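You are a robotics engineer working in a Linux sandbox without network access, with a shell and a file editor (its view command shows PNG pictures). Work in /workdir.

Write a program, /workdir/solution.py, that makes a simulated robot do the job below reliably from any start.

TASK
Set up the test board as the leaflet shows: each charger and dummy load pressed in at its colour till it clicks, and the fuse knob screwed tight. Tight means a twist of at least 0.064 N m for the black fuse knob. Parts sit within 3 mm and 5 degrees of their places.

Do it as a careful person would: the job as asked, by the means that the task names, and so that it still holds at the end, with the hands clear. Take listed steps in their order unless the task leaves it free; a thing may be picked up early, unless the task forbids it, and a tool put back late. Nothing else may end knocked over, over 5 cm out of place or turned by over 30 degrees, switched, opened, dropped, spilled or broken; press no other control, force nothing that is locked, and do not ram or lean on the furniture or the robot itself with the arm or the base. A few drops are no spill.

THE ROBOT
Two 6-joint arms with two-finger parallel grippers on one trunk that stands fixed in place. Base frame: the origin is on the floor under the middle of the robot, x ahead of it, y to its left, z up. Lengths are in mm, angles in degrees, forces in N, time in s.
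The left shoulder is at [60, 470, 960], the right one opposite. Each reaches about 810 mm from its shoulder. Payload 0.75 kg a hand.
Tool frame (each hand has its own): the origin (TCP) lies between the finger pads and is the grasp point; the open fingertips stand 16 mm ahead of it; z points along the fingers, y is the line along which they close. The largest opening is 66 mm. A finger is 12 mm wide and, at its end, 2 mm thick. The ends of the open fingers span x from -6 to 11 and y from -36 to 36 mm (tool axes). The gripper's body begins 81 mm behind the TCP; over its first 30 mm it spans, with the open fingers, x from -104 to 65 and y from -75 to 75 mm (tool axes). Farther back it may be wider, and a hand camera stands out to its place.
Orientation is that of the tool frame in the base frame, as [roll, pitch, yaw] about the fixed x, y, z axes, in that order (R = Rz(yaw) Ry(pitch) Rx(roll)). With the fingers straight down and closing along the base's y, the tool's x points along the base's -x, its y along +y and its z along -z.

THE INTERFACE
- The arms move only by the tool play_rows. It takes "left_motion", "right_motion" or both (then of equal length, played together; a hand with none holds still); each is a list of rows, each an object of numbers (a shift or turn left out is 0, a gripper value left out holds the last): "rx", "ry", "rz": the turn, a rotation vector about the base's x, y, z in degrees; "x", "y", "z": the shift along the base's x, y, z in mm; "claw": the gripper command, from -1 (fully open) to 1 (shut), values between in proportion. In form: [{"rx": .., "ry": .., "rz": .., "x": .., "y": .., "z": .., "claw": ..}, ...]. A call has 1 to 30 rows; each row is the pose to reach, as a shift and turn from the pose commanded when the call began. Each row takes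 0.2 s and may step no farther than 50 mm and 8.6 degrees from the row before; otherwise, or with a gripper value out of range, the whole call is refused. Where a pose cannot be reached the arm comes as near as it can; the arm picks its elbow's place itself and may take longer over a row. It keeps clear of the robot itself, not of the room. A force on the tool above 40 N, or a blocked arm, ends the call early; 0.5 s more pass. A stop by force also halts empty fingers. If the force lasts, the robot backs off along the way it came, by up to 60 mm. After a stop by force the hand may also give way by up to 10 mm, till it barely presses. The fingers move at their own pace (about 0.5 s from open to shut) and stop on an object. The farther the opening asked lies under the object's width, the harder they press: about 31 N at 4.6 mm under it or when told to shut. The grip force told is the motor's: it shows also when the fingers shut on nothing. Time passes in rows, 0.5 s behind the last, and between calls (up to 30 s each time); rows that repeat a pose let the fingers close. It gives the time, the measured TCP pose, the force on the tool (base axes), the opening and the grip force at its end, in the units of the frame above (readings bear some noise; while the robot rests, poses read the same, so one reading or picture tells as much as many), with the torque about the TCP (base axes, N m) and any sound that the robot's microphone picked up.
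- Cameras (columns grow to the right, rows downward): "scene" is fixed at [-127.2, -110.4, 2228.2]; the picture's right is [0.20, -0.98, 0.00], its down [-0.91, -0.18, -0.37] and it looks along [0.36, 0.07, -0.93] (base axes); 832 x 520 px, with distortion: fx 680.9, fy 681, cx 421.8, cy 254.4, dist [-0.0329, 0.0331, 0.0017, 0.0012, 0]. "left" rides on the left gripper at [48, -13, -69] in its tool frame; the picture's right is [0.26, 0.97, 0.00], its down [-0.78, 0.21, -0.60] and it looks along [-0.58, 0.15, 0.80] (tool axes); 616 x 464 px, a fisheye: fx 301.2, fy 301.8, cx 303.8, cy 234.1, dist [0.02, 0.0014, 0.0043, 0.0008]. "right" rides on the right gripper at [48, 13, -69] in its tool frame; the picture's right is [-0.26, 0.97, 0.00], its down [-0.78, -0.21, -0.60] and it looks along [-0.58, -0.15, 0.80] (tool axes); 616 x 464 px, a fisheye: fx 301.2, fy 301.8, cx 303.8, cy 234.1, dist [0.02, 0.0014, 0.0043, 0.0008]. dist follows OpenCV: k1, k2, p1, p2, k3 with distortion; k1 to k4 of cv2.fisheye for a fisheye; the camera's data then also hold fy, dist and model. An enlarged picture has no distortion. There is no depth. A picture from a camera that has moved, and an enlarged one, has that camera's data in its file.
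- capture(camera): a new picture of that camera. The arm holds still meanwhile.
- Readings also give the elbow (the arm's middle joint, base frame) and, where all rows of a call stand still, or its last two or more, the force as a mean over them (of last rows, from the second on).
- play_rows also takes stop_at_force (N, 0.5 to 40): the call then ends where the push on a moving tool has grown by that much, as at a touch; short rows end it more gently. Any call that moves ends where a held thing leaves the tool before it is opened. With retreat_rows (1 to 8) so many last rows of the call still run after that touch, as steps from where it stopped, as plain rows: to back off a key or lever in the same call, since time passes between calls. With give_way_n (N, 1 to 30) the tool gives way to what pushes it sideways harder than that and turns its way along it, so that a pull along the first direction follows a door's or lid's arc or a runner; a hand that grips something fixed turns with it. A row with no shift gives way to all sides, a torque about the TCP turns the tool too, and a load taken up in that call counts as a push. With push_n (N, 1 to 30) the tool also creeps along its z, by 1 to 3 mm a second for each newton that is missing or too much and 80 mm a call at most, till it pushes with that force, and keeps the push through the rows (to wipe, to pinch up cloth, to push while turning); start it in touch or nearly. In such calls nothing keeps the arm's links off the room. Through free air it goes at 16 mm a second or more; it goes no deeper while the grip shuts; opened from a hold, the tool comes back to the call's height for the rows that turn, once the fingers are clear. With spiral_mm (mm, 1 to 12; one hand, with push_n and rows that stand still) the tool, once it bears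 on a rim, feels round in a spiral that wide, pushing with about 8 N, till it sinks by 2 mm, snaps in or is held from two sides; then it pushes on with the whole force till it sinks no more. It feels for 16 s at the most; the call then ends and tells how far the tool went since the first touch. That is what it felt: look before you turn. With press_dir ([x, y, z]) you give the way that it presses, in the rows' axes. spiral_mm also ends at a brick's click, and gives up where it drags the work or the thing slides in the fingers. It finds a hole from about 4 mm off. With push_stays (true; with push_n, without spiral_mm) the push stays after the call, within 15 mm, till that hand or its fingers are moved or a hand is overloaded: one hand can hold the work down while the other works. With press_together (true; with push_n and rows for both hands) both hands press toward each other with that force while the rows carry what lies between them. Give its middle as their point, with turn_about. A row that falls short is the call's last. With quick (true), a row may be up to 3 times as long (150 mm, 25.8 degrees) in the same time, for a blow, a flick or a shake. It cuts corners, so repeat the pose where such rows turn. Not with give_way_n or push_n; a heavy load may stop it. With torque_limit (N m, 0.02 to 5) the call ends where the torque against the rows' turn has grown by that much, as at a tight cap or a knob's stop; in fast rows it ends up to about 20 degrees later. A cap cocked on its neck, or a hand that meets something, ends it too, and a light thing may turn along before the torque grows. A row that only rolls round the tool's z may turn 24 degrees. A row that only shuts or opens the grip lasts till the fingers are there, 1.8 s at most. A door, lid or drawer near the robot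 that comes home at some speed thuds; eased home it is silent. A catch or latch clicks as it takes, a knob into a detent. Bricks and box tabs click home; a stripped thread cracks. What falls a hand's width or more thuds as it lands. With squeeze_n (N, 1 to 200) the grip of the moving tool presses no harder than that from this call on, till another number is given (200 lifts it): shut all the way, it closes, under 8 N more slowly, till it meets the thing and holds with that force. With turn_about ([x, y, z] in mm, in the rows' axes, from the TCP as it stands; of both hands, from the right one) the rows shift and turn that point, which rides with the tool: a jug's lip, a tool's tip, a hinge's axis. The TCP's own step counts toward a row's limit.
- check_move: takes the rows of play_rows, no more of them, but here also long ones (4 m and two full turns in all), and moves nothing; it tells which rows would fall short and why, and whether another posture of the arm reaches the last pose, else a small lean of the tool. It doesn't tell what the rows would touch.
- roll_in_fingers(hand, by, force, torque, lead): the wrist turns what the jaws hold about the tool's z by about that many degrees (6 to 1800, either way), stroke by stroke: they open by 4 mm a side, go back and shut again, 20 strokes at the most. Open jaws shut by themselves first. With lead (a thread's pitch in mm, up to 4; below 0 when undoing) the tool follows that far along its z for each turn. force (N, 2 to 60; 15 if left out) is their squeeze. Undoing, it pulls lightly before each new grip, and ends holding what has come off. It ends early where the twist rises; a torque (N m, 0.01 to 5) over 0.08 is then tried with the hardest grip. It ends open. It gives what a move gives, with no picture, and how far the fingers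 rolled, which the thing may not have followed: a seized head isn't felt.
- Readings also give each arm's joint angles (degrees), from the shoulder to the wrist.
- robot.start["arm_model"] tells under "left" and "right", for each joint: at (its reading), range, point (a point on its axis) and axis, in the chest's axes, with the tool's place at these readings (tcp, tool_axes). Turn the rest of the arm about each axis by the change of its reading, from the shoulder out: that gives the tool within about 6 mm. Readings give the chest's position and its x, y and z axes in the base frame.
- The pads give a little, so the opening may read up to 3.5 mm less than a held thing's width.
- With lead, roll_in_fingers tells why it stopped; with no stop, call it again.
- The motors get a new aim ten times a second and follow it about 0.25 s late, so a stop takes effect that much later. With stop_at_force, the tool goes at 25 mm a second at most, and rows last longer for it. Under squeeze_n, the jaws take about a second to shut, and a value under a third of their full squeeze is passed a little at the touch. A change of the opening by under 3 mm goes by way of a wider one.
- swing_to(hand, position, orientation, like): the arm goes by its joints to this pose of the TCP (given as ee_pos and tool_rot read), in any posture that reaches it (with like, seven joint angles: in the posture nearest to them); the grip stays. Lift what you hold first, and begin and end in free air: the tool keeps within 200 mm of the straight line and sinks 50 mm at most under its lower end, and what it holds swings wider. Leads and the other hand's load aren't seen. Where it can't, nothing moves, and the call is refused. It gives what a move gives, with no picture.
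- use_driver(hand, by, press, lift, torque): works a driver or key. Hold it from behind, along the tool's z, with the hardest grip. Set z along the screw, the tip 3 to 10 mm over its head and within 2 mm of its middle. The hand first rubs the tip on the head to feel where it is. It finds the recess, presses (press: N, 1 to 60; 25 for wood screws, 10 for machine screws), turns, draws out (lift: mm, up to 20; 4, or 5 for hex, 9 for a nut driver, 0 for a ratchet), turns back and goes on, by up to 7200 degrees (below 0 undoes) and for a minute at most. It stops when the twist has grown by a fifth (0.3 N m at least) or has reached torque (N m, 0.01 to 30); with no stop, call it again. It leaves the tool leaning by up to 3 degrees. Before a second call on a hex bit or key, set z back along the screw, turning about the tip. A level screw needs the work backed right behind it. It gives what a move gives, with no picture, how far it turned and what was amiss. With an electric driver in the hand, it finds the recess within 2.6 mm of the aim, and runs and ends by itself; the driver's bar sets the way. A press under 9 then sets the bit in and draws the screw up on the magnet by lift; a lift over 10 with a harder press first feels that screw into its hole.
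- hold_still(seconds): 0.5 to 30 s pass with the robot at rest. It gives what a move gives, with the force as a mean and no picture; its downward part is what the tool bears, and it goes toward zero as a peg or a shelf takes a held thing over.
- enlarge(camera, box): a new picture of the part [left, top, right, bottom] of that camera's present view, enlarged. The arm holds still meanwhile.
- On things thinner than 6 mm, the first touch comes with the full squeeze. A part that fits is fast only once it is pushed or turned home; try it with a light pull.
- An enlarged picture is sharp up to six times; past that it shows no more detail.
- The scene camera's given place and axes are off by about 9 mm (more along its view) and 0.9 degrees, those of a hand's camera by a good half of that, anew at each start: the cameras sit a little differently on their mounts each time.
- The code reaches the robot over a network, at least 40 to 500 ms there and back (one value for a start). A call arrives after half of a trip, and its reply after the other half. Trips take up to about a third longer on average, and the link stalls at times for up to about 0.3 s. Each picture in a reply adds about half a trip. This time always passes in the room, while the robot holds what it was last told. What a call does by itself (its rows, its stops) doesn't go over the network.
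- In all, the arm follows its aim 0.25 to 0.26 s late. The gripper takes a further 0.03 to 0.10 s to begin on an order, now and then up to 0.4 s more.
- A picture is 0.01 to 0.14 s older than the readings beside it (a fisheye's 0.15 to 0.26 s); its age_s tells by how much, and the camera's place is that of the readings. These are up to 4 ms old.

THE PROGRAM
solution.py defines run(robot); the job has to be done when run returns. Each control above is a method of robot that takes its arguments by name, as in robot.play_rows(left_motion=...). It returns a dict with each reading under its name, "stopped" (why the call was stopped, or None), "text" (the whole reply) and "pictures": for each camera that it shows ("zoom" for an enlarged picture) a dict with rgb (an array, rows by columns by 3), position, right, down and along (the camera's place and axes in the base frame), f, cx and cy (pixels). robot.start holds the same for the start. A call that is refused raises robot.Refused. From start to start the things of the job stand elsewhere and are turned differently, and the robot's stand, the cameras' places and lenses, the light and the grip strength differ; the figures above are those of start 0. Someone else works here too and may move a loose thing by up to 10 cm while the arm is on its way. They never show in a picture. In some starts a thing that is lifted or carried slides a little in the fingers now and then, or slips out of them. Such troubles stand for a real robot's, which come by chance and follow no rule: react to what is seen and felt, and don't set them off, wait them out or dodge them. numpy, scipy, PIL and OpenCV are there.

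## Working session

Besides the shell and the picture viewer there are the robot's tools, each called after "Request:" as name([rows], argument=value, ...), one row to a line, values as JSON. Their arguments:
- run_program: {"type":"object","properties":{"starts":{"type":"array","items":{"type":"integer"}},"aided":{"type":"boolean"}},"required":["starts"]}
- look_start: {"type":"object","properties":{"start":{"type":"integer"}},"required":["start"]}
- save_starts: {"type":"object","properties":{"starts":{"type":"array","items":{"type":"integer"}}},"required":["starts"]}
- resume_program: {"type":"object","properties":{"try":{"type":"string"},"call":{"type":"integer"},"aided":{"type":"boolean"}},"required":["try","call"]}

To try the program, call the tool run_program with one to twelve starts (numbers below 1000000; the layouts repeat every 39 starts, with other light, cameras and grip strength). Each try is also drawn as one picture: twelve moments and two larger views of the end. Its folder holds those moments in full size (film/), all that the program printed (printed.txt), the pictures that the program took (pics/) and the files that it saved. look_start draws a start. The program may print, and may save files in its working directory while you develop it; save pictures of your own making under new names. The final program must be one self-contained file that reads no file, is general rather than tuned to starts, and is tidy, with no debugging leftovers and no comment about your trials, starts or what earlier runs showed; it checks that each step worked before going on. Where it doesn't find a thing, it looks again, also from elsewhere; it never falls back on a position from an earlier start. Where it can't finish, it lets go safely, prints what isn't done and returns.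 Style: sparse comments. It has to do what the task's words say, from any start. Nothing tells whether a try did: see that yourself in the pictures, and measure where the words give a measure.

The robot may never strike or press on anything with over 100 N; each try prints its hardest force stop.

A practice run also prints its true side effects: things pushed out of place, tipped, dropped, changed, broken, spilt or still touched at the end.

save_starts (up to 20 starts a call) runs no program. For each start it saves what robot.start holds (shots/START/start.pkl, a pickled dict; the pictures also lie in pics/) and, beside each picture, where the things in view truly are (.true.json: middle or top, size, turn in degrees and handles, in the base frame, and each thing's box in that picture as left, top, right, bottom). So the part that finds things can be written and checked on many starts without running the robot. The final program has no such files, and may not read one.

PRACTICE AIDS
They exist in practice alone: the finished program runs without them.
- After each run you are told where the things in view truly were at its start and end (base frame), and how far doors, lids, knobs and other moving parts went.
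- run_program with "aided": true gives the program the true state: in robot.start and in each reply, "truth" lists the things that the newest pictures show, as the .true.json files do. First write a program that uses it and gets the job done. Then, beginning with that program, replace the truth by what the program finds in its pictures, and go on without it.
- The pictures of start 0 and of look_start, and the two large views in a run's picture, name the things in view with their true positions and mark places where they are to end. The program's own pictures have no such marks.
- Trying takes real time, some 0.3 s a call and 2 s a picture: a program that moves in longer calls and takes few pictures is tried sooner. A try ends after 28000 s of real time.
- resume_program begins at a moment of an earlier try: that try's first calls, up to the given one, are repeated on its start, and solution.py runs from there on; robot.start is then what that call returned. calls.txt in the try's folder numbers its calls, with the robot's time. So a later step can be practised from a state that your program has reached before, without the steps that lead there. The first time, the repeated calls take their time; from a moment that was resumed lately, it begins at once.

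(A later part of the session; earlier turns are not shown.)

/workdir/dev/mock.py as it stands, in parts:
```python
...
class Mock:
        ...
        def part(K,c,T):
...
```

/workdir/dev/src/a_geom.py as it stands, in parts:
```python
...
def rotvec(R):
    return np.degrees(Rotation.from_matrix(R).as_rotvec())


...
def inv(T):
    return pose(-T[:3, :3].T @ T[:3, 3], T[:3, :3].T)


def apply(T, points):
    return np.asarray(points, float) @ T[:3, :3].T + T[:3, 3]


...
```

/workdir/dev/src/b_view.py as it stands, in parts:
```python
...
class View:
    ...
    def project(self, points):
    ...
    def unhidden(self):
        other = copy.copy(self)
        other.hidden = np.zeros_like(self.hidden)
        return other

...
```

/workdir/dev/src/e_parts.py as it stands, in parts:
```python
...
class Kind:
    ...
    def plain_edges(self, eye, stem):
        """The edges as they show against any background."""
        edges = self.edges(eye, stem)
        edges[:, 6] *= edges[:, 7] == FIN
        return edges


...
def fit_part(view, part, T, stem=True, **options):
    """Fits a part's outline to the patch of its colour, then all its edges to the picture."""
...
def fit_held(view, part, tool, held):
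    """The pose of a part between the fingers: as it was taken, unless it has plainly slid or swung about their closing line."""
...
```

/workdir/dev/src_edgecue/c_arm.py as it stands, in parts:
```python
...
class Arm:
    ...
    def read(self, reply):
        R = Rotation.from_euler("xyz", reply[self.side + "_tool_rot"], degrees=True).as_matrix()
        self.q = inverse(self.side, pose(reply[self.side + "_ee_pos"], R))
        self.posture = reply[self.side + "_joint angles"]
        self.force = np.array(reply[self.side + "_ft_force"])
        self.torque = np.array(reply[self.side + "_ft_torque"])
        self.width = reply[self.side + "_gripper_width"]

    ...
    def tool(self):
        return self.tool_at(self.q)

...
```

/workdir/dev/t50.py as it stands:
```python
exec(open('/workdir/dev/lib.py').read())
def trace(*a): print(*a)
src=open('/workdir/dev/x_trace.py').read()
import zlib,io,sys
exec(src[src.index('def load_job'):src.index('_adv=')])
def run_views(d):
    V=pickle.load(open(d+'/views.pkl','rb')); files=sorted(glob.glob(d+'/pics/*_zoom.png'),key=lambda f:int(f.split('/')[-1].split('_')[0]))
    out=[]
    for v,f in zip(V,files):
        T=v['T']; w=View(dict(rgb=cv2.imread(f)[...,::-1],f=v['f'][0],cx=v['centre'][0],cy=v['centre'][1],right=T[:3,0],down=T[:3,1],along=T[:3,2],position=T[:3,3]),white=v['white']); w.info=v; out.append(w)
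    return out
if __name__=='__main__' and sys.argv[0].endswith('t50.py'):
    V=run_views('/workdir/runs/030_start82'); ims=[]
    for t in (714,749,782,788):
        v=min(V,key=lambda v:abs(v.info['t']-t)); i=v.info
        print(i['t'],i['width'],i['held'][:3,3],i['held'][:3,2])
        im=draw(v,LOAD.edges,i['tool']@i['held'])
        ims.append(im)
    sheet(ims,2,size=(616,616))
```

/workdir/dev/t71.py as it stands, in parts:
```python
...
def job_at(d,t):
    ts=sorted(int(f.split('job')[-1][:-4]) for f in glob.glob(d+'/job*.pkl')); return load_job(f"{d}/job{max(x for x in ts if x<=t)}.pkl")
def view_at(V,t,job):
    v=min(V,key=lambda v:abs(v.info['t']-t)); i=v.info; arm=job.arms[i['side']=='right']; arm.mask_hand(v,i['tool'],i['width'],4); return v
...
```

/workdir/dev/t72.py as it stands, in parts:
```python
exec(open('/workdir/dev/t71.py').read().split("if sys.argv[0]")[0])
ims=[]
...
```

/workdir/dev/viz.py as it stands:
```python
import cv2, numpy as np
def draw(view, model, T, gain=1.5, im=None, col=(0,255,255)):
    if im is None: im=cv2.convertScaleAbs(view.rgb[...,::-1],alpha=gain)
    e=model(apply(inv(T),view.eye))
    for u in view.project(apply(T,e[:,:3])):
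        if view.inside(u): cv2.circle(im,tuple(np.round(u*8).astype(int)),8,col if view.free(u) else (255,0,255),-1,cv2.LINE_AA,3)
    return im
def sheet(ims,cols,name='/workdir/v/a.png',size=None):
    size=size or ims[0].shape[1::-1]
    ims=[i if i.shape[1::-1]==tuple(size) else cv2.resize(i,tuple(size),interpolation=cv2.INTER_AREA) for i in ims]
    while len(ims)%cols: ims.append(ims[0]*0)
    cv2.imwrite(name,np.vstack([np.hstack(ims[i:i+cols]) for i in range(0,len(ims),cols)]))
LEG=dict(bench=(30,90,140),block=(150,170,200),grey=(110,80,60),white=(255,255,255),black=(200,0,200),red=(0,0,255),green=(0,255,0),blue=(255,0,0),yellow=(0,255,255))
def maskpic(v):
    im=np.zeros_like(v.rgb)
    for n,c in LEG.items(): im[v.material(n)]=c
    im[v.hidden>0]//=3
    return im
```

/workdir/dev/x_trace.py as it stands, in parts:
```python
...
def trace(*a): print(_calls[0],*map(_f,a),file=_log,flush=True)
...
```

Request:
run_program(starts=[226,227,228,230,231,232,245,248])

```text
start 226: the program ran to its end; ended at 760 s after 407 calls; force stops 0; side effects: none; picture: runs/046_start226/film.png
truly, at the start (base frame, mm): test board middle [475.0, 58.0, 772.0], turned 177.0 degrees; red charger middle [533.0, 215.0, 762.0], turned 130.0 degrees; red dummy load middle [417.0, -329.0, 792.0], turned -68.0 degrees; white charger middle [446.0, 487.0, 762.0], turned 6.0 degrees; white dummy load middle [513.0, -216.0, 792.0], turned -68.0 degrees; blue charger middle [657.0, 269.0, 762.0], turned 58.0 degrees; blue dummy load middle [391.0, -266.0, 792.0], turned -68.0 degrees; yellow charger middle [480.0, 392.0, 788.0], turned -87.0 degrees; yellow dummy load middle [478.0, -304.0, 792.0], turned -68.0 degrees; green charger middle [423.0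, 233.0, 762.0], turned 5.0 degrees; green dummy load middle [452.0, -241.0, 792.0], turned -68.0 degrees; black fuse knob middle [636.0, -281.0, 769.0], turned -142.0 degrees; charger block middle [482.0, 358.0, 763.0], turned -87.0 degrees; load block middle [465.0, -273.0, 763.0], turned -68.0 degrees
truly, at the end (base frame, mm): test board middle [411.0, -18.0, 772.0], turned -164.0 degrees; red charger middle [558.0, 14.0, 808.0], turned 16.0 degrees; red dummy load middle [558.0, 14.0, 855.0], turned -164.0 degrees; white charger middle [501.0, -3.0, 808.0], turned -164.0 degrees; white dummy load middle [501.0, -3.0, 855.0], turned -163.0 degrees; blue charger middle [443.0, -19.0, 808.0], turned 16.0 degrees; blue dummy load middle [443.0, -19.0, 855.0], turned 16.0 degrees; yellow charger middle [385.0, -35.0, 808.0], turned -164.0 degrees; yellow dummy load middle [385.0, -35.0, 855.0], turned 16.0 degrees; green charger middle [327.0, -52.0, 808.0], turned 16.0 degrees; green dummy load middle [327.0, -52.0, 855.0], turned 16.0 degrees; black fuse knob middle [267.0, -69.0, 795.0], turned -149.0 degrees; free end of the full spare tape roll middle [324.0, 740.0, 984.0], turned to 0.0 degrees (shut -10.0, open 178.0); full spare tape roll middle [310.0, 800.0, 984.0], turned -90.0 degrees; twelve volt two amp adapter box lid middle [100.0, 814.0, 1008.0], turned to -0.0 degrees (shut 0.0, open 170.0); twelve volt two amp adapter box middle [100.0, 810.0, 984.0], turned -87.0 degrees
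truly, parts that move: free end of the full spare tape roll turns from -10 (shut) to 178 (open) degrees: 0 at the start, 0 to 0 on the way, 0 at the end; twelve volt two amp adapter box lid turns from 0 (shut) to 170 (open) degrees: -0 at the start, -0 to -0 on the way, -0 at the end; flat adapter box lid turns from 0 (shut) to 170 (open) degrees: -0 at the start, -0 to -0 on the way, -0 at the end; gashed adapter box lid turns from 0 (shut) to 170 (open) degrees: -0 at the start, -0 to -0 on the way, -0 at the end; small flat box lid turns from 0 (shut) to 170 (open) degrees: -0 at the start, -0 to -0 on the way, -0 at the end; long box lid turns from 0 (shut) to 170 (open) degrees: -0 at the start, -0 to -0 on the way, -0 at the end
Trying again: the yellow charger did not find its hole
The board is set up.

start 227: the program ran to its end; ended at 953 s after 508 calls; force stops 0; side effects: none; picture: runs/046_start227/film.png
truly, at the start (base frame, mm): test board middle [434.0, -1.0, 772.0], turned 37.0 degrees; red charger middle [433.0, 226.0, 762.0], turned 60.0 degrees; red dummy load middle [389.0, -310.0, 792.0], turned -86.0 degrees; white charger middle [291.0, 313.0, 762.0], turned 118.0 degrees; white dummy load middle [516.0, -233.0, 792.0], turned -86.0 degrees; blue charger middle [536.0, 195.0, 762.0], turned -166.0 degrees; blue dummy load middle [384.0, -242.0, 792.0], turned -86.0 degrees; yellow charger middle [460.0, 384.0, 788.0], turned -90.0 degrees; yellow dummy load middle [455.0, -306.0, 792.0], turned -86.0 degrees; green charger middle [346.0, 215.0, 762.0], turned 123.0 degrees; green dummy load middle [450.0, -238.0, 792.0], turned -86.0 degrees; black fuse knob middle [595.0, -245.0, 769.0], turned 143.0 degrees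; charger block middle [460.0, 350.0, 763.0], turned -90.0 degrees; load block middle [453.0, -272.0, 763.0], turned -86.0 degrees
truly, at the end (base frame, mm): test board middle [290.0, -99.0, 772.0], turned 78.0 degrees; red charger middle [249.0, -244.0, 808.0], turned 78.0 degrees; red dummy load middle [249.0, -244.0, 855.0], turned -102.0 degrees; white charger middle [261.0, -185.0, 808.0], turned 78.0 degrees; white dummy load middle [261.0, -186.0, 855.0], turned -102.0 degrees; blue charger middle [274.0, -126.0, 808.0], turned -102.0 degrees; blue dummy load middle [274.0, -126.0, 855.0], turned -102.0 degrees; yellow charger middle [286.0, -68.0, 808.0], turned -102.0 degrees; yellow dummy load middle [286.0, -68.0, 855.0], turned -102.0 degrees; green charger middle [299.0, -9.0, 808.0], turned 78.0 degrees; green dummy load middle [299.0, -9.0, 855.0], turned -102.0 degrees; black fuse knob middle [312.0, 52.0, 795.0], turned 174.0 degrees; free end of the full spare tape roll middle [274.0, 739.0, 984.0], turned to 0.0 degrees (shut -10.0, open 178.0); full spare tape roll middle [260.0, 800.0, 984.0], turned -90.0 degrees; twelve volt two amp adapter box lid middle [50.0, 814.0, 1008.0], turned to -0.0 degrees (shut 0.0, open 170.0); twelve volt two amp adapter box middle [50.0, 810.0, 984.0], turned -87.0 degrees
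truly, parts that move: free end of the full spare tape roll turns from -10 (shut) to 178 (open) degrees: 0 at the start, 0 to 0 on the way, 0 at the end; twelve volt two amp adapter box lid turns from 0 (shut) to 170 (open) degrees: -0 at the start, -0 to -0 on the way, -0 at the end; gashed adapter box lid turns from 0 (shut) to 170 (open) degrees: -0 at the start, -0 to -0 on the way, -0 at the end; flat adapter box lid turns from 0 (shut) to 170 (open) degrees: -0 at the start, -0 to -0 on the way, -0 at the end; small flat box lid turns from 0 (shut) to 170 (open) degrees: -0 at the start, -0 to -0 on the way, -0 at the end
Trying again: the blue load did not go home
The board is set up.

start 228: the program ran to its end; ended at 763 s after 373 calls; force stops 0; side effects: none; picture: runs/046_start228/film.png
truly, at the start (base frame, mm): test board middle [519.0, 2.0, 772.0], turned -174.0 degrees; red charger middle [556.0, 248.0, 788.0], turned -87.0 degrees; red dummy load middle [481.0, -330.0, 792.0], turned -74.0 degrees; white charger middle [486.0, 313.0, 788.0], turned -87.0 degrees; white dummy load middle [589.0, -228.0, 792.0], turned -74.0 degrees; blue charger middle [729.0, 275.0, 762.0], turned 67.0 degrees; blue dummy load middle [462.0, -265.0, 792.0], turned -74.0 degrees; yellow charger middle [541.0, 432.0, 762.0], turned -150.0 degrees; yellow dummy load middle [544.0, -312.0, 792.0], turned -74.0 degrees; green charger middle [490.0, 245.0, 788.0], turned -87.0 degrees; green dummy load middle [525.0, -246.0, 792.0], turned -74.0 degrees; black fuse knob middle [693.0, -341.0, 769.0], turned 89.0 degrees; charger block middle [554.0, 282.0, 763.0], turned -87.0 degrees; load block middle [535.0, -279.0, 763.0], turned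 -74.0 degrees; packing tape roll middle [696.0, 485.0, 774.0], turned -89.0 degrees; free end of the full spare tape roll middle [374.0, 689.0, 984.0], turned to 0.0 degrees (shut -10.0, open 178.0)
truly, at the end (base frame, mm): test board middle [418.0, -51.0, 772.0], turned -168.0 degrees; red charger middle [567.0, -29.0, 808.0], turned -168.0 degrees; red dummy load middle [567.0, -29.0, 855.0], turned 16.0 degrees; white charger middle [508.0, -41.0, 808.0], turned -168.0 degrees; white dummy load middle [509.0, -41.0, 855.0], turned -168.0 degrees; blue charger middle [450.0, -54.0, 808.0], turned 12.0 degrees; blue dummy load middle [450.0, -54.0, 855.0], turned 13.0 degrees; yellow charger middle [391.0, -67.0, 808.0], turned 12.0 degrees; yellow dummy load middle [391.0, -67.0, 855.0], turned 13.0 degrees; green charger middle [332.0, -80.0, 808.0], turned -168.0 degrees; green dummy load middle [332.0, -80.0, 855.0], turned 13.0 degrees; black fuse knob middle [271.0, -93.0, 795.0], turned 0.0 degrees; free end of the full spare tape roll middle [374.0, 689.0, 984.0], turned to 0.0 degrees (shut -10.0, open 178.0); full spare tape roll middle [360.0, 750.0, 984.0], turned -90.0 degrees
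truly, parts that move: free end of the full spare tape roll turns from -10 (shut) to 178 (open) degrees: 0 at the start, 0 to 0 on the way, 0 at the end; gashed adapter box lid turns from 0 (shut) to 170 (open) degrees: -0 at the start, -0 to -0 on the way, -0 at the end; flat adapter box lid turns from 0 (shut) to 170 (open) degrees: -0 at the start, -0 to -0 on the way, -0 at the end; long box lid turns from 0 (shut) to 170 (open) degrees: -0 at the start, -0 to -0 on the way, -0 at the end; small flat box lid turns from 0 (shut) to 170 (open) degrees: -0 at the start, -0 to -0 on the way, -0 at the end; free end of the packing tape roll turns from -10 (shut) to 178 (open) degrees: 0 at the start, 0 to 0 on the way, 0 at the end
The board is set up.

start 230: the program ran to its end; ended at 758 s after 387 calls; force stops 0; side effects: none; picture: runs/046_start230/film.png
truly, at the start (base frame, mm): test board middle [406.0, -8.0, 772.0], turned 145.0 degrees; red charger middle [460.0, 266.0, 788.0], turned -90.0 degrees; red dummy load middle [351.0, -311.0, 792.0], turned -124.0 degrees; white charger middle [418.0, 444.0, 762.0], turned 117.0 degrees; white dummy load middle [498.0, -329.0, 792.0], turned -124.0 degrees; blue charger middle [554.0, 205.0, 781.0], turned -144.0 degrees; blue dummy load middle [389.0, -255.0, 792.0], turned -124.0 degrees; yellow charger middle [460.0, 334.0, 788.0], turned -90.0 degrees; yellow dummy load middle [405.0, -348.0, 792.0], turned -124.0 degrees; green charger middle [394.0, 266.0, 788.0], turned -90.0 degrees; green dummy load middle [444.0, -292.0, 792.0], turned -124.0 degrees; black fuse knob middle [577.0, -297.0, 769.0], turned 1.0 degrees; charger block middle [460.0, 300.0, 763.0], turned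 -90.0 degrees; packing tape roll middle [566.0, 473.0, 774.0], turned -107.0 degrees; load block middle [424.0, -320.0, 763.0], turned -124.0 degrees; small flat box lid middle [713.0, 430.0, 784.0], turned to -0.0 degrees (shut 0.0, open 170.0)
truly, at the end (base frame, mm): test board middle [368.0, 87.0, 772.0], turned 131.0 degrees; red charger middle [458.0, -34.0, 808.0], turned 131.0 degrees; red dummy load middle [458.0, -34.0, 855.0], turned 130.0 degrees; white charger middle [419.0, 12.0, 807.0], turned 131.0 degrees; white dummy load middle [419.0, 12.0, 855.0], turned 130.0 degrees; blue charger middle [379.0, 58.0, 807.0], turned 131.0 degrees; blue dummy load middle [379.0, 58.0, 855.0], turned 131.0 degrees; yellow charger middle [341.0, 103.0, 807.0], turned 131.0 degrees; yellow dummy load middle [341.0, 103.0, 855.0], turned 131.0 degrees; green charger middle [302.0, 148.0, 808.0], turned -49.0 degrees; green dummy load middle [302.0, 148.0, 855.0], turned 130.0 degrees; black fuse knob middle [261.0, 196.0, 795.0], turned 137.0 degrees; load block middle [425.0, -320.0, 763.0], turned -124.0 degrees; charger block middle [460.0, 300.0, 763.0], turned -90.0 degrees
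truly, parts that move: small flat box lid turns from 0 (shut) to 170 (open) degrees: -0 at the start, -0 to -0 on the way, -0 at the end; gashed adapter box lid turns from 0 (shut) to 170 (open) degrees: -0 at the start, -0 to -0 on the way, -0 at the end; free end of the full spare tape roll turns from -10 (shut) to 178 (open) degrees: 0 at the start, 0 to 0 on the way, 0 at the end; twelve volt two amp adapter box lid turns from 0 (shut) to 170 (open) degrees: -0 at the start, -0 to -0 on the way, -0 at the end; flat adapter box lid turns from 0 (shut) to 170 (open) degrees: -0 at the start, -0 to -0 on the way, -0 at the end; long box lid turns from 0 (shut) to 170 (open) degrees: -0 at the start, -0 to -0 on the way, -0 at the end
The board is set up.

start 231: the program ran to its end; ended at 800 s after 358 calls; force stops 0; side effects: none; picture: runs/046_start231/film.png
truly, at the start (base frame, mm): test board middle [464.0, -50.0, 772.0], turned 148.0 degrees; red charger middle [496.0, 172.0, 762.0], turned -148.0 degrees; red dummy load middle [413.0, -380.0, 792.0], turned -94.0 degrees; white charger middle [426.0, 342.0, 788.0], turned -89.0 degrees; white dummy load middle [549.0, -321.0, 792.0], turned -94.0 degrees; blue charger middle [608.0, 149.0, 762.0], turned -53.0 degrees; blue dummy load middle [417.0, -312.0, 792.0], turned -94.0 degrees; yellow charger middle [492.0, 343.0, 788.0], turned -89.0 degrees; yellow dummy load middle [478.0, -384.0, 792.0], turned -94.0 degrees; green charger middle [416.0, 152.0, 762.0], turned -36.0 degrees; green dummy load middle [483.0, -317.0, 792.0], turned -94.0 degrees; black fuse knob middle [630.0, -242.0, 768.0], turned 104.0 degrees; charger block middle [492.0, 309.0, 763.0],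 turned -89.0 degrees
truly, at the end (base frame, mm): test board middle [404.0, -10.0, 772.0], turned 147.0 degrees; red charger middle [524.0, -101.0, 808.0], turned 147.0 degrees; red dummy load middle [524.0, -101.0, 855.0], turned -33.0 degrees; white charger middle [473.0, -68.0, 808.0], turned 147.0 degrees; white dummy load middle [474.0, -68.0, 855.0], turned -33.0 degrees; blue charger middle [424.0, -35.0, 808.0], turned -33.0 degrees; blue dummy load middle [425.0, -36.0, 855.0], turned -33.0 degrees; yellow charger middle [374.0, -2.0, 808.0], turned 147.0 degrees; yellow dummy load middle [374.0, -2.0, 855.0], turned -33.0 degrees; green charger middle [323.0, 31.0, 808.0], turned -33.0 degrees; green dummy load middle [323.0, 31.0, 855.0], turned -33.0 degrees; black fuse knob middle [271.0, 65.0, 795.0], turned 32.0 degrees; free end of the full spare tape roll middle [324.0, 689.0, 984.0], turned to 0.0 degrees (shut -10.0, open 178.0); full spare tape roll middle [310.0, 750.0, 984.0], turned -90.0 degrees; twelve volt two amp adapter box lid middle [100.0, 764.0, 1008.0], turned to -0.0 degrees (shut 0.0, open 170.0); twelve volt two amp adapter box middle [100.0, 760.0, 984.0], turned -87.0 degrees
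truly, parts that move: free end of the full spare tape roll turns from -10 (shut) to 178 (open) degrees: 0 at the start, 0 to 0 on the way, 0 at the end; twelve volt two amp adapter box lid turns from 0 (shut) to 170 (open) degrees: -0 at the start, -0 to -0 on the way, -0 at the end; gashed adapter box lid turns from 0 (shut) to 170 (open) degrees: -0 at the start, -0 to -0 on the way, -0 at the end; flat adapter box lid turns from 0 (shut) to 170 (open) degrees: -0 at the start, -0 to -0 on the way, -0 at the end; small flat box lid turns from 0 (shut) to 170 (open) degrees: -0 at the start, -0 to -0 on the way, -0 at the end
The board is set up.

start 232: the program ran to its end; ended at 705 s after 388 calls; force stops 0; side effects: none; picture: runs/046_start232/film.png
truly, at the start (base frame, mm): test board middle [461.0, 92.0, 772.0], turned 164.0 degrees; red charger middle [485.0, 287.0, 788.0], turned -104.0 degrees; red dummy load middle [424.0, -348.0, 792.0], turned -58.0 degrees; white charger middle [437.0, 369.0, 788.0], turned -104.0 degrees; white dummy load middle [500.0, -220.0, 792.0], turned -58.0 degrees; blue charger middle [549.0, 271.0, 788.0], turned -104.0 degrees; blue dummy load middle [388.0, -290.0, 792.0], turned -58.0 degrees; yellow charger middle [432.0, 451.0, 762.0], turned -28.0 degrees; yellow dummy load middle [480.0, -312.0, 792.0], turned -58.0 degrees; green charger middle [421.0, 303.0, 788.0], turned -104.0 degrees; green dummy load middle [444.0, -255.0, 792.0], turned -58.0 degrees; black fuse knob middle [640.0, -178.0, 769.0], turned -14.0 degrees; charger block middle [493.0, 320.0, 763.0], turned -104.0 degrees; load block middle [462.0, -284.0, 763.0], turned -58.0 degrees
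truly, at the end (base frame, mm): test board middle [426.0, -23.0, 772.0], turned -160.0 degrees; red charger middle [570.0, 17.0, 808.0], turned -160.0 degrees; red dummy load middle [570.0, 17.0, 855.0], turned 20.0 degrees; white charger middle [514.0, -3.0, 808.0], turned 20.0 degrees; white dummy load middle [514.0, -3.0, 855.0], turned 21.0 degrees; blue charger middle [457.0, -23.0, 808.0], turned -160.0 degrees; blue dummy load middle [456.0, -23.0, 855.0], turned 20.0 degrees; yellow charger middle [401.0, -43.0, 808.0], turned 20.0 degrees; yellow dummy load middle [401.0, -43.0, 855.0], turned 20.0 degrees; green charger middle [344.0, -63.0, 808.0], turned 20.0 degrees; green dummy load middle [344.0, -63.0, 855.0], turned 20.0 degrees; black fuse knob middle [285.0, -84.0, 795.0], turned -95.0 degrees; charger block middle [493.0, 320.0, 763.0], turned -104.0 degrees; load block middle [462.0, -284.0, 763.0], turned -58.0 degrees
truly, parts that move: gashed adapter box lid turns from 0 (shut) to 170 (open) degrees: -0 at the start, -0 to -0 on the way, -0 at the end; free end of the full spare tape roll turns from -10 (shut) to 178 (open) degrees: 0 at the start, 0 to 0 on the way, 0 at the end; twelve volt two amp adapter box lid turns from 0 (shut) to 170 (open) degrees: -0 at the start, -0 to -0 on the way, -0 at the end; small flat box lid turns from 0 (shut) to 170 (open) degrees: -0 at the start, -0 to -0 on the way, -0 at the end; long box lid turns from 0 (shut) to 170 (open) degrees: -0 at the start, -0 to -0 on the way, -0 at the end; flat adapter box lid turns from 0 (shut) to 170 (open) degrees: -0 at the start, -0 to -0 on the way, -0 at the end
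Trying again: the white charger did not find its hole
The board is set up.

start 245: the program ran to its end; ended at 841 s after 430 calls; force stops 0; side effects: none; picture: runs/046_start245/film.png
truly, at the start (base frame, mm): test board middle [518.0, -5.0, 772.0], turned -78.0 degrees; red charger middle [510.0, 266.0, 788.0], turned -90.0 degrees; red dummy load middle [427.0, -354.0, 792.0], turned -91.0 degrees; white charger middle [469.0, 463.0, 762.0], turned 160.0 degrees; white dummy load middle [561.0, -289.0, 792.0], turned -91.0 degrees; blue charger middle [676.0, 326.0, 762.0], turned 102.0 degrees; blue dummy load middle [429.0, -286.0, 792.0], turned -91.0 degrees; yellow charger middle [525.0, 409.0, 762.0], turned -89.0 degrees; yellow dummy load middle [493.0, -356.0, 792.0], turned -91.0 degrees; green charger middle [444.0, 266.0, 788.0], turned -90.0 degrees; green dummy load middle [495.0, -288.0, 792.0], turned -91.0 degrees; black fuse knob middle [621.0, -283.0, 769.0], turned -124.0 degrees; load block middle [494.0, -322.0, 763.0], turned -91.0 degrees; charger block middle [510.0, 300.0, 763.0], turned -90.0 degrees
truly, at the end (base frame, mm): test board middle [386.0, 5.0, 772.0], turned -41.0 degrees; red charger middle [279.0, 111.0, 808.0], turned -41.0 degrees; red dummy load middle [279.0, 111.0, 855.0], turned -41.0 degrees; white charger middle [325.0, 71.0, 808.0], turned -41.0 degrees; white dummy load middle [325.0, 71.0, 855.0], turned -40.0 degrees; blue charger middle [370.0, 32.0, 808.0], turned -41.0 degrees; blue dummy load middle [370.0, 32.0, 855.0], turned -40.0 degrees; yellow charger middle [415.0, -7.0, 808.0], turned -41.0 degrees; yellow dummy load middle [415.0, -7.0, 855.0], turned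 -41.0 degrees; green charger middle [461.0, -46.0, 808.0], turned 139.0 degrees; green dummy load middle [461.0, -47.0, 855.0], turned -41.0 degrees; black fuse knob middle [508.0, -88.0, 795.0], turned -28.0 degrees; free end of the full spare tape roll middle [324.0, 689.0, 984.0], turned to 0.0 degrees (shut -10.0, open 178.0); full spare tape roll middle [310.0, 750.0, 984.0], turned -90.0 degrees; free end of the part-used amber tape roll middle [325.0, 898.0, 984.0], turned to 0.0 degrees (shut -10.0, open 178.0); load block middle [494.0, -322.0, 763.0], turned -91.0 degrees
truly, parts that move: free end of the full spare tape roll turns from -10 (shut) to 178 (open) degrees: 0 at the start, 0 to 0 on the way, 0 at the end; free end of the part-used amber tape roll turns from -10 (shut) to 178 (open) degrees: 0 at the start, 0 to 0 on the way, 0 at the end; gashed adapter box lid turns from 0 (shut) to 170 (open) degrees: -0 at the start, -0 to -0 on the way, -0 at the end; flat adapter box lid turns from 0 (shut) to 170 (open) degrees: -0 at the start, -0 to -0 on the way, -0 at the end; small flat box lid turns from 0 (shut) to 170 (open) degrees: -0 at the start, -0 to -0 on the way, -0 at the end; long box lid turns from 0 (shut) to 170 (open) degrees: -0 at the start, -0 to -0 on the way, -0 at the end; free end of the packing tape roll turns from -10 (shut) to 178 (open) degrees: 0 at the start, 0 to 0 on the way, 0 at the end
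Trying again: the blue charger did not find its hole
The board is set up.

start 248: the program ran to its end; ended at 978 s after 486 calls; force stops 0; side effects: none; picture: runs/046_start248/film.png
truly, at the start (base frame, mm): test board middle [566.0, -2.0, 772.0], turned 68.0 degrees; red charger middle [560.0, 266.0, 788.0], turned -90.0 degrees; red dummy load middle [403.0, -369.0, 792.0], turned -91.0 degrees; white charger middle [404.0, 279.0, 762.0], turned -85.0 degrees; white dummy load middle [536.0, -304.0, 792.0], turned -91.0 degrees; blue charger middle [719.0, 276.0, 762.0], turned -92.0 degrees; blue dummy load middle [404.0, -301.0, 792.0], turned -91.0 degrees; yellow charger middle [481.0, 435.0, 762.0], turned 112.0 degrees; yellow dummy load middle [469.0, -371.0, 792.0], turned -91.0 degrees; green charger middle [494.0, 266.0, 788.0], turned -90.0 degrees; green dummy load middle [470.0, -303.0, 792.0], turned -91.0 degrees; black fuse knob middle [686.0, -346.0, 769.0], turned -55.0 degrees; charger block middle [560.0, 300.0, 763.0], turned -90.0 degrees; load block middle [470.0, -337.0, 763.0], turned -91.0 degrees
truly, at the end (base frame, mm): test board middle [276.0, -54.0, 772.0], turned 91.0 degrees; red charger middle [268.0, -204.0, 808.0], turned -89.0 degrees; red dummy load middle [268.0, -204.0, 855.0], turned -89.0 degrees; white charger middle [267.0, -145.0, 808.0], turned 91.0 degrees; white dummy load middle [267.0, -145.0, 855.0], turned -89.0 degrees; blue charger middle [267.0, -84.0, 808.0], turned 91.0 degrees; blue dummy load middle [267.0, -84.0, 855.0], turned -89.0 degrees; yellow charger middle [266.0, -24.0, 808.0], turned 91.0 degrees; yellow dummy load middle [266.0, -24.0, 855.0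], turned -89.0 degrees; green charger middle [266.0, 35.0, 808.0], turned -89.0 degrees; green dummy load middle [266.0, 35.0, 855.0], turned -89.0 degrees; black fuse knob middle [265.0, 98.0, 795.0], turned -77.0 degrees; free end of the full spare tape roll middle [374.0, 689.0, 984.0], turned to 0.0 degrees (shut -10.0, open 178.0); twelve volt two amp adapter box lid middle [150.0, 764.0, 1008.0], turned to -0.0 degrees (shut 0.0, open 170.0); twelve volt two amp adapter box middle [150.0, 760.0, 984.0], turned -87.0 degrees; full spare tape roll middle [360.0, 750.0, 984.0], turned -90.0 degrees
truly, parts that move: free end of the full spare tape roll turns from -10 (shut) to 178 (open) degrees: 0 at the start, 0 to 0 on the way, 0 at the end; twelve volt two amp adapter box lid turns from 0 (shut) to 170 (open) degrees: -0 at the start, -0 to -0 on the way, -0 at the end; flat adapter box lid turns from 0 (shut) to 170 (open) degrees: -0 at the start, -0 to -0 on the way, -0 at the end; gashed adapter box lid turns from 0 (shut) to 170 (open) degrees: -0 at the start, -0 to -0 on the way, -0 at the end; long box lid turns from 0 (shut) to 170 (open) degrees: -0 at the start, -0 to -0 on the way, -0 at the end; small flat box lid turns from 0 (shut) to 170 (open) degrees: -0 at the start, -0 to -0 on the way, -0 at the end; free end of the packing tape roll turns from -10 (shut) to 178 (open) degrees: 0 at the start, 0 to 0 on the way, 0 at the end
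Trying again: the arm was stopped: left hand out of reach, approached as far as the arm can
Trying again: the arm was stopped: stopped in row 17 (left hand): the held thing left the tool; the commanded pose is now the measured one
The board is set up.
```

```bash
cd /workdir; cp -r dev/src dev/src_046; ls runs/046_start228 | head -40; grep -n -A12 "refined red load" runs/046_start228/trace.txt | cut -c1-200; grep -n -B6 -A25 "SHORT" runs/046_start248/trace.txt | cut -c1-220
```

```text
calls.txt
film
film.png
job167.pkl
job254.pkl
job296.pkl
job324.pkl
job368.pkl
job405.pkl
job453.pkl
job491.pkl
job537.pkl
job569.pkl
job601.pkl
job638.pkl
job94.pkl
pics
plays.pkl
printed.txt
solution.py
trace.txt
views.pkl
139:605 refined red load True (2.13 0.98)
140-613 gripped red load right 0.87 13.20 (14 14) [ 33.71 36.26 93.79 -36.64 63.62 126.96]
141-613 plan 34 9.52 False
142-619 held red load 0.84 95 [ 1.42 -0.09 1.8 ] [ 3.16 -0.99 1.65]
143-619 seat 0.75 87 [-0.23 0.68 -0.5 ] [-0.04 -0.03 0.2 ]
144-628 hover 1.22 [-1.32 -0.48 4.59] [ 46.36 51.07 48.6 -20.06 49.38 39.05]
145-629 in [ 0.11 0.02 -0.86]
146-631 SOUND ['heard: snap']
147-631 down 6.50 [-0.33 0.95 -6.45]
148-633 pressed 9 True
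149-633 home True [-0.69 0.91 -6.84]
150-638 --- advance wall 1062 cpu 32
151-638 cost now 0.00
34-268 expected [ 383.71 -135. 48.67]
35-270 found [ 385.13 -131.39 49.1 ]
36-270 cost now 93.93
37-280 refined yellow charger True (0.72 0.26)
38-290 gripped yellow charger left 0.78 35.10 (36 36) [ 0.79 57.59 58.21 -9.75 100.48 161.58]
39-290 plan 55 4.16 False
40:295 SHORT ['left hand out of reach, approached as far as the arm can: row 7 (row 7: joint 5 at its end (1 is at the shoulder); short by 6.0 mm and 1.0 degrees)']
41-295 TROUBLE the arm was stopped: left hand out of reach, approached as far as the arm can
42-296 --- advance wall 378 cpu 25
43-305 held yellow charger 0.82 111 [-1.35 0.44 0.96] [-0.22 -0.02 0.67]
44-305 seat 1.00 96 [-0.26 -1.84 -0.27] [-0.05 -0.03 0.21]
45-312 hover 0.93 [-0.38 0.75 2.73] [-66.12 44.82 79.22 79.9 24.7 87.69]
46-313 in [-0.42 -0.18 -3.14]
47-314 down 8 [-0.19 0.13 -7.22]
48-316 down 19.00 [ -0.24 2.67 -12.99]
49-322 SOUND ['heard: snap']
50-322 pressed 25 True
51-322 home True [ -1.95 1.61 -23.63]
52-328 --- advance wall 454 cpu 25
53-338 refined green charger True (0.97 1.10)
54-347 gripped green charger left 0.39 34.50 (36 36) [-49.99 51.41 63.58 1.6 68.11 -26.98]
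55-347 plan 90 22.82 True
56-353 held green charger 0.92 143 [ 0.53 -0. -0.11] [ 0.12 -0.71 0.39]
57-361 --- advance wall 517 cpu 26
58-367 refined green charger True (1.69 4.50)
59-376 gripped green charger left 0.50 35.60 (36 36) [-39.63 41.47 102.71 -78.26 46.41 -49.44]
60-376 plan 41 7.29 False
61-387 held green charger 0.83 130 [ 0.6 -0.31 3.48] [ 0.07 0.12 -0.17]
62-387 seat 0.98 124 [ 0.27 -0.97 -0.36] [ 0.1 -0.04 0.19]
63-393 hover 0.66 [0.64 1.2 5.24] [-58.24 40.83 75.35 28.13 29.56 -35.8 ]
64-395 in [-0.45 -0.6 -2.42]
65-396 down 8 [-0.16 0.13 -6.38]
--
101-526 held blue charger 0.94 152 [ 0.1 -0.86 0.75] [ 0.16 -0.21 -0.4 ]
102-535 --- advance wall 848 cpu 30
103-543 refined blue charger True (2.26 1.33)
104-551 gripped blue charger left 0.48 35.40 (36 36) [ -56.02 43.18 104.12 58.93 73.72 -145.51]
105-551 plan 34 3.49 False
106-557 STOP stopped in row 17 (left hand): the held thing left the tool; the commanded pose is now the measured one
107:557 SHORT []
108-557 TROUBLE the arm was stopped: stopped in row 17 (left hand): the held thing left the tool; the commanded pose is now the measured one
109-563 --- advance wall 895 cpu 31
110-575 refined blue charger True (0.92 0.92)
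111-584 gripped blue charger left 0.56 34.90 (36 36) [-41.24 32.81 100.07 1.38 50.57 -72.14]
112-584 plan 90 21.88 True
113-589 held blue charger 0.90 141 [0.12 0.21 0.03] [ 0.27 -0.81 -0.15]
114-598 --- advance wall 958 cpu 33
115-609 refined blue charger True (2.18 0.32)
116-620 gripped blue charger right 0.57 35.20 (36 36) [44.75 62.12 57.13 59.07 48.18 84.68]
117-620 plan 41 7.09 False
118-637 held blue charger 0.85 134 [ 0.52 -0.38 -0. ] [ 0.39 -0.27 -0.55]
119-637 seat 1.00 108 [ 1.18 -0.16 -0.65] [ 0.32 -0.18 -0.1 ]
120-646 hover 0.84 [ 0.82 -1.13 4.01] [ 48.57 43.4 70.73 27.58 95.83 -136.56]
121-647 in [-0.38 0.26 -2.01]
122-648 down 8 [ 0.28 0.23 -5.73]
123-650 down 19.00 [ 0.36 0.26 -13.9 ]
124-653 SOUND ['heard: snap']
125-653 pressed 13 True
126-653 home True [ 0.14 0.28 -19.26]
127-658 --- advance wall 1071 cpu 35
128-658 cost now 0.58
129-668 refined red load True (1.19 0.96)
130-680 gripped red load right 0.46 20.70 (22 22) [ 16.91 18.62 117.28 -1.36 44.08 18.3 ]
131-680 plan 0 11.17 False
132-684 held red load 0.85 112 [-0.81 0.38 0.65] [ 0.48 -0.26 0.18]
```

View /workdir/runs/046_start228/film.png

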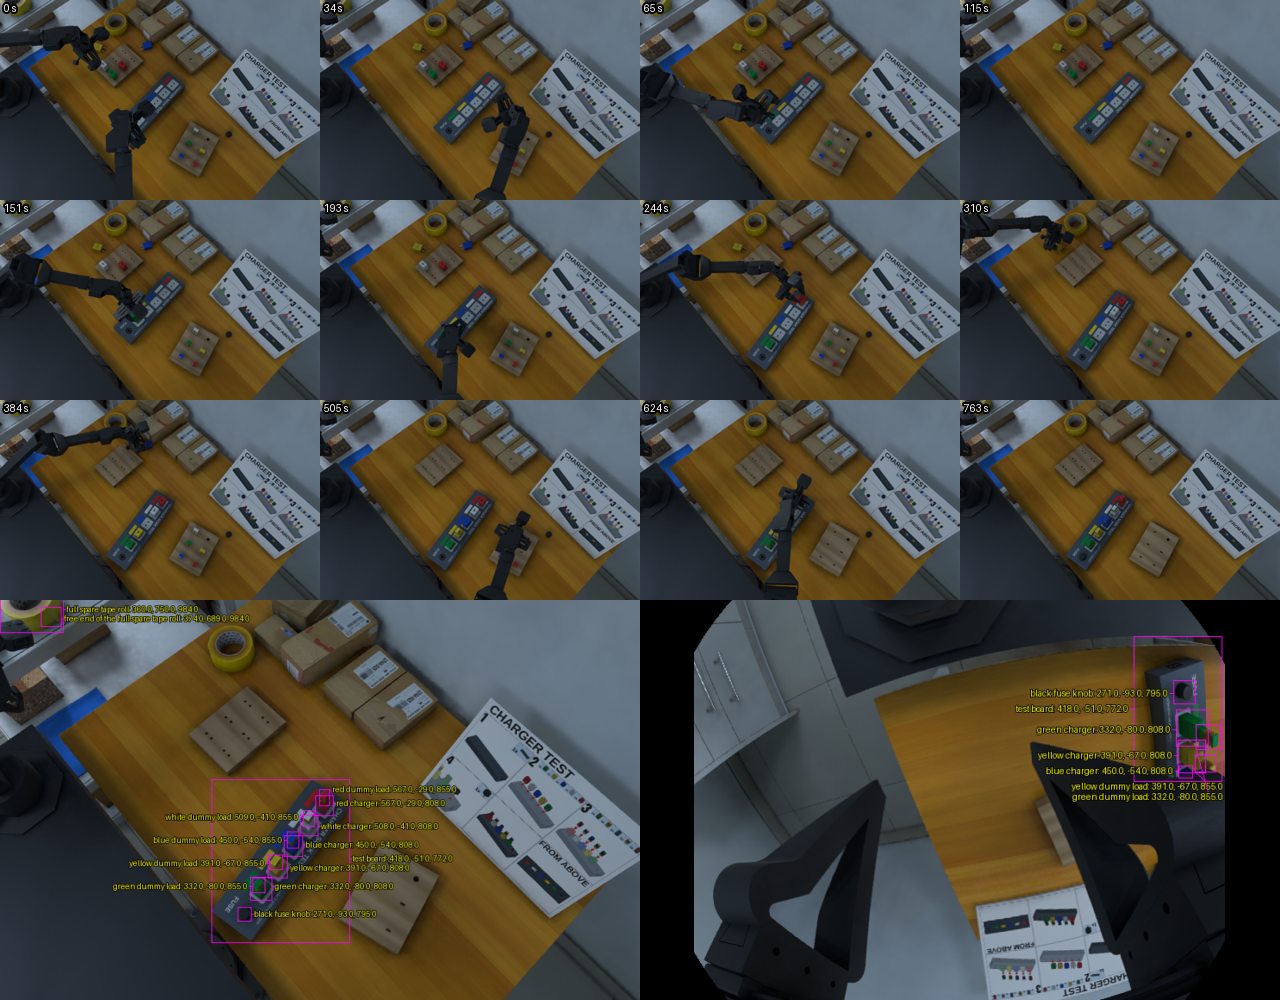

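```bash
cd /workdir; grep -h " held " runs/0{35,36,37,40,45,46}_*/trace.txt | grep -v STOP | grep -v TROUBLE| tr -d '[]' | awk '{a=$10<0?-$10:$10; b=$12<0?-$12:$12; if (a>1.2||b>1.2) print}' | head -50; grep -h " held " runs/0{35,36,37,40,45,46}_*/trace.txt | wc -l; cat dev/t71.py | head -50; cat dev/ps2.py
```

```text
569 held blue charger 0.83 133  2.19 -1.48 -0.39  1.57 1.19 -1.71
1036 held black knob 0.80 75  2.97 -0.42 1.72 2.42 0.67 2.43
632 held white load 0.90 102  0.35 -0.18 -1.62  1.28 -0.82 -0.25
638 held blue load 0.83 101  0.98 -0.85 -1.03  2.33 -0.34 1.84
744 held red load 0.72 114 -0.84 -0.47 -0.55  1.9 -1.18 0.81
308 held green charger 0.91 118  1.72 -1.7 -1.56  1.61 0.18 -0.48
524 held blue charger 0.36 49 -1.91 -3.05 -1.05 -1.39 -2.32 7.66
675 held green load 0.91 120 2.56 0.04 0.05 -1.29 6.28 0.23
484 held red charger 0.79 88 -2.03 -0.3 -0.83  1.25 -0.11 0.76
520 held red charger 0.94 136 0.84 0.32 1.26  1.25 0.47 -0.7 
710 held black knob 0.76 74 0. 0.28 1.06 -2.17 1.97 0.08
362 held green charger 0.82 112  1.18 1.75 -1.42 -1.22 -0.02 0.79
993 held red load 0.89 96  0.3 -1.39 1.  2.43 2.16 1.58
553 held blue charger 0.83 132 4.31 1.25 4.65  0.02 -0.59 -1.25
678 held blue charger 0.77 88 -0.43 -0.53 1.03 -1.73 0.6 2.29
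619 held white charger 0.72 141 -0.24 0.02 -0.11  1.26 -0.68 1.29
665 held white charger 0.66 107 -1.78 0.73 -0.45 -1.37 -0.33 -0.97
1999 held blue load 0.94 113  0.43 -0.09 -0.22  1.52 0.55 -0.4 
171 held red charger 0.93 125  0.22 -1.09 -0.13 1.3 0.36 0.2 
541 held blue charger 0.58 87 -16.41 -1.65 9.67  -1.4 -14.13 -0.91
544 held blue charger 0.90 139 -0.55 0.74 2.96 2.36 4.34 0.7 
1624 held green load 0.87 127  3.69 -0.54 1.57  1.96 0.11 -0.02
1705 held black knob 0.69 67 0.25 0.09 0.95 -2. -0.03 0.42
619 held red load 0.84 95  1.42 -0.09 1.8   3.16 -0.99 1.65
418 held red load 0.89 118  1.74 -0.03 0.23 1.39 0.1 0.1 
354 held blue charger 0.86 130  3.42 -0.04 2.9  -1.44 1.29 -0.9 
561 held blue load 0.98 130 -0.51 0.52 0.07 -1.33 -0.36 0.89
566 held black knob 0.66 73  0.07 0.89 -0.62 -2.05 1.43 0.99
450 held yellow charger 0.68 110  0.08 -1.45 1.3   0.07 0.71 -2.38
494
exec(open('/workdir/dev/t50.py').read().split("if __name__")[0])
def job_at(d,t):
    ts=sorted(int(f.split('job')[-1][:-4]) for f in glob.glob(d+'/job*.pkl')); return load_job(f"{d}/job{max(x for x in ts if x<=t)}.pkl")
def view_at(V,t,job):
    v=min(V,key=lambda v:abs(v.info['t']-t)); i=v.info; arm=job.arms[i['side']=='right']; arm.mask_hand(v,i['tool'],i['width'],4); return v
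if sys.argv[0].endswith('t71.py'):
  ims=[]
  for d,t0,t1,k in (('036_start164',1047,1075,10),('036_start194',765,800,10)):
    d='/workdir/runs/'+d; V=run_views(d); job=job_at(d,t0); part=job.bench.parts[k]
    for w in V:
        if t0<=w.info['t']<=t1:
            v=view_at(V,w.info['t'],job); u=job.bench.uncluttered(v)
            P=list(job.bench.patches(u,part))
            print(w.info['t'],w.info['side'],'white',v.white,'scale %.1f'%v.scale(v.on_level(v.centre,TABLE)),[(p.round(),) +(lambda s,f:(round(s,2),f and round(f.share,2)))(*recognise(u,part,p,job.bench.levels(u,p))) for p in P])
            c=v.rgb.copy(); c[u.material(part.colour)]=(255,0,255); ims.append(np.hstack([v.rgb,c]) if len(ims)<0 else c)
            pix=v.project(apply(part.T,part.kind.middle)).astype(int)
            if v.inside(pix,10): print('   tints',np.median((tints(v.image(1.0))-v.white)[pix[1]-6:pix[1]+6,pix[0]-6:pix[0]+6].reshape(-1,3),0),v.rgb[pix[1],pix[0]])
  sheet([i[...,::-1] for i in ims],4,size=(380,380))
# ps2.py COLS SIZE run:t ... 
import sys,cv2,numpy as np,glob,pickle
cols,S=int(sys.argv[1]),int(sys.argv[2]); ims=[]
for a in sys.argv[3:]:
    r,ts=a.split(':'); d=glob.glob(f'/workdir/runs/{r}')[0]
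    times=[float(l.split()[1]) for l in open(d+'/calls.txt') if 'enlarge' in l]
    files=sorted(glob.glob(d+'/pics/*_zoom.png'),key=lambda f:int(f.split('/')[-1].split('_')[0]))
    for n in ts.split(','):
        k=int(np.argmin(np.abs(np.array(times)-float(n))))
        im=cv2.imread(files[k]); s=S/max(im.shape); im=cv2.resize(cv2.convertScaleAbs(im,alpha=1.3),None,fx=s,fy=s,interpolation=cv2.INTER_AREA)
        out=np.zeros((S,S,3),np.uint8); out[:im.shape[0],:im.shape[1]]=im; cv2.putText(out,d[-3:]+':'+n,(5,20),0,0.7,(255,0,255),2); ims.append(out)
while len(ims)%cols: ims.append(0*ims[0])
cv2.imwrite('/workdir/v/a.png',np.vstack([np.hstack(ims[i:i+cols]) for i in range(0,len(ims),cols)]))
```

```bash
cd /workdir/dev; sed -n 1,40p t50.py | cut -c1-260; cat lib.py
```

```text
exec(open('/workdir/dev/lib.py').read())
def trace(*a): print(*a)
src=open('/workdir/dev/x_trace.py').read()
import zlib,io,sys
exec(src[src.index('def load_job'):src.index('_adv=')])
def run_views(d):
    V=pickle.load(open(d+'/views.pkl','rb')); files=sorted(glob.glob(d+'/pics/*_zoom.png'),key=lambda f:int(f.split('/')[-1].split('_')[0]))
    out=[]
    for v,f in zip(V,files):
        T=v['T']; w=View(dict(rgb=cv2.imread(f)[...,::-1],f=v['f'][0],cx=v['centre'][0],cy=v['centre'][1],right=T[:3,0],down=T[:3,1],along=T[:3,2],position=T[:3,3]),white=v['white']); w.info=v; out.append(w)
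    return out
if __name__=='__main__' and sys.argv[0].endswith('t50.py'):
    V=run_views('/workdir/runs/030_start82'); ims=[]
    for t in (714,749,782,788):
        v=min(V,key=lambda v:abs(v.info['t']-t)); i=v.info
        print(i['t'],i['width'],i['held'][:3,3],i['held'][:3,2])
        im=draw(v,LOAD.edges,i['tool']@i['held'])
        ims.append(im)
    sheet(ims,2,size=(616,616))
import glob,pickle,json,time
for _f in sorted(glob.glob('/workdir/dev/src/*.py')): exec(compile(open(_f).read(),_f,'exec'))
exec(open('/workdir/dev/viz.py').read())
np.set_printoptions(precision=2,suppress=True,linewidth=200)
```

```bash
cd /workdir/dev; cat > t100.py <<'EOF'
exec(open('/workdir/dev/t71.py').read().split("if sys.argv[0]")[0])
ims=[]
for d in sorted(glob.glob('/workdir/runs/046_*')):
    V=run_views(d)
    for w in [l.replace('[',' ').replace(']',' ').split() for l in open(d+'/trace.txt')]:
        if w[1]=='held':
            r=np.array(w[9:12],float)
            if max(abs(r[0]),abs(r[2]))<1.2: continue
            t=int(w[0]); job=job_at(d,t); part=next(p for p in job.bench.parts if p.name==' '.join(w[2:4]))
            v=view_at(V,t,job); i=v.info; tool,held=i['tool'],i['held']; T=tool@held
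            u=v.unhidden()
            still=fit_part(u,part,T,sigma=(1,0.7,1,0.5,0.8,0.5),axes=tool[:3,:3],prior=T)
            f=fit_held(v,part,tool,held)
            def rel(f): H=inv(tool)@f.T; return f"{f.share:.2f} {f.count} {(H-held)[:3,3]} {rotvec(H[:3,:3]@held[:3,:3].T)}"
            print(d[-3:],t,part.name,'still',rel(still),'| chosen',rel(f))
            px=v.project(apply(T,part.kind.hull)); c=px.mean(0); h=np.ptp(px,axis=0).max()*0.65
            for g in (T,still.T,f.T):
                im=draw(v,lambda e:part.kind.plain_edges(e,True),g); k=im.shape[1]/v.size[0]
                M=np.array([[200/h/k,0,200-c[0]*200/h],[0,200/h/k,200-c[1]*200/h]])
                ims.append(cv2.warpAffine(im,M,(400,400)))
sheet(ims[:12],3,size=(400,400))
EOF
python3 t100.py
```

```text
228 619 red load still 0.52 59 [-0.61  1.01 -0.89] [ 0.38  0.37 -0.53] | chosen 0.84 95 [ 1.42 -0.09  1.8 ] [ 3.16 -0.99  1.65]
230 418 red load still 0.89 118 [ 1.74 -0.03  0.23] [1.39 0.1  0.1 ] | chosen 0.89 118 [ 1.74 -0.03  0.23] [1.39 0.1  0.1 ]
231 354 blue charger still 0.70 109 [-0.62 -0.24 -0.36] [-0.92  0.32  0.18] | chosen 0.86 130 [ 3.42 -0.04  2.9 ] [-1.44  1.29 -0.9 ]
231 561 blue load still 0.98 130 [-0.51  0.52  0.07] [-1.33 -0.36  0.89] | chosen 0.98 130 [-0.51  0.52  0.07] [-1.33 -0.36  0.89]
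232 566 black knob still 0.60 64 [-0.54  0.77  0.31] [-0.6  -0.36  0.27] | chosen 0.66 73 [ 0.07  0.89 -0.62] [-2.05  1.43  0.99]
245 450 yellow charger still 0.59 96 [ 1.   -1.43  0.47] [ 0.49  0.57 -1.12] | chosen 0.68 110 [ 0.08 -1.45  1.3 ] [ 0.07  0.71 -2.38]
```

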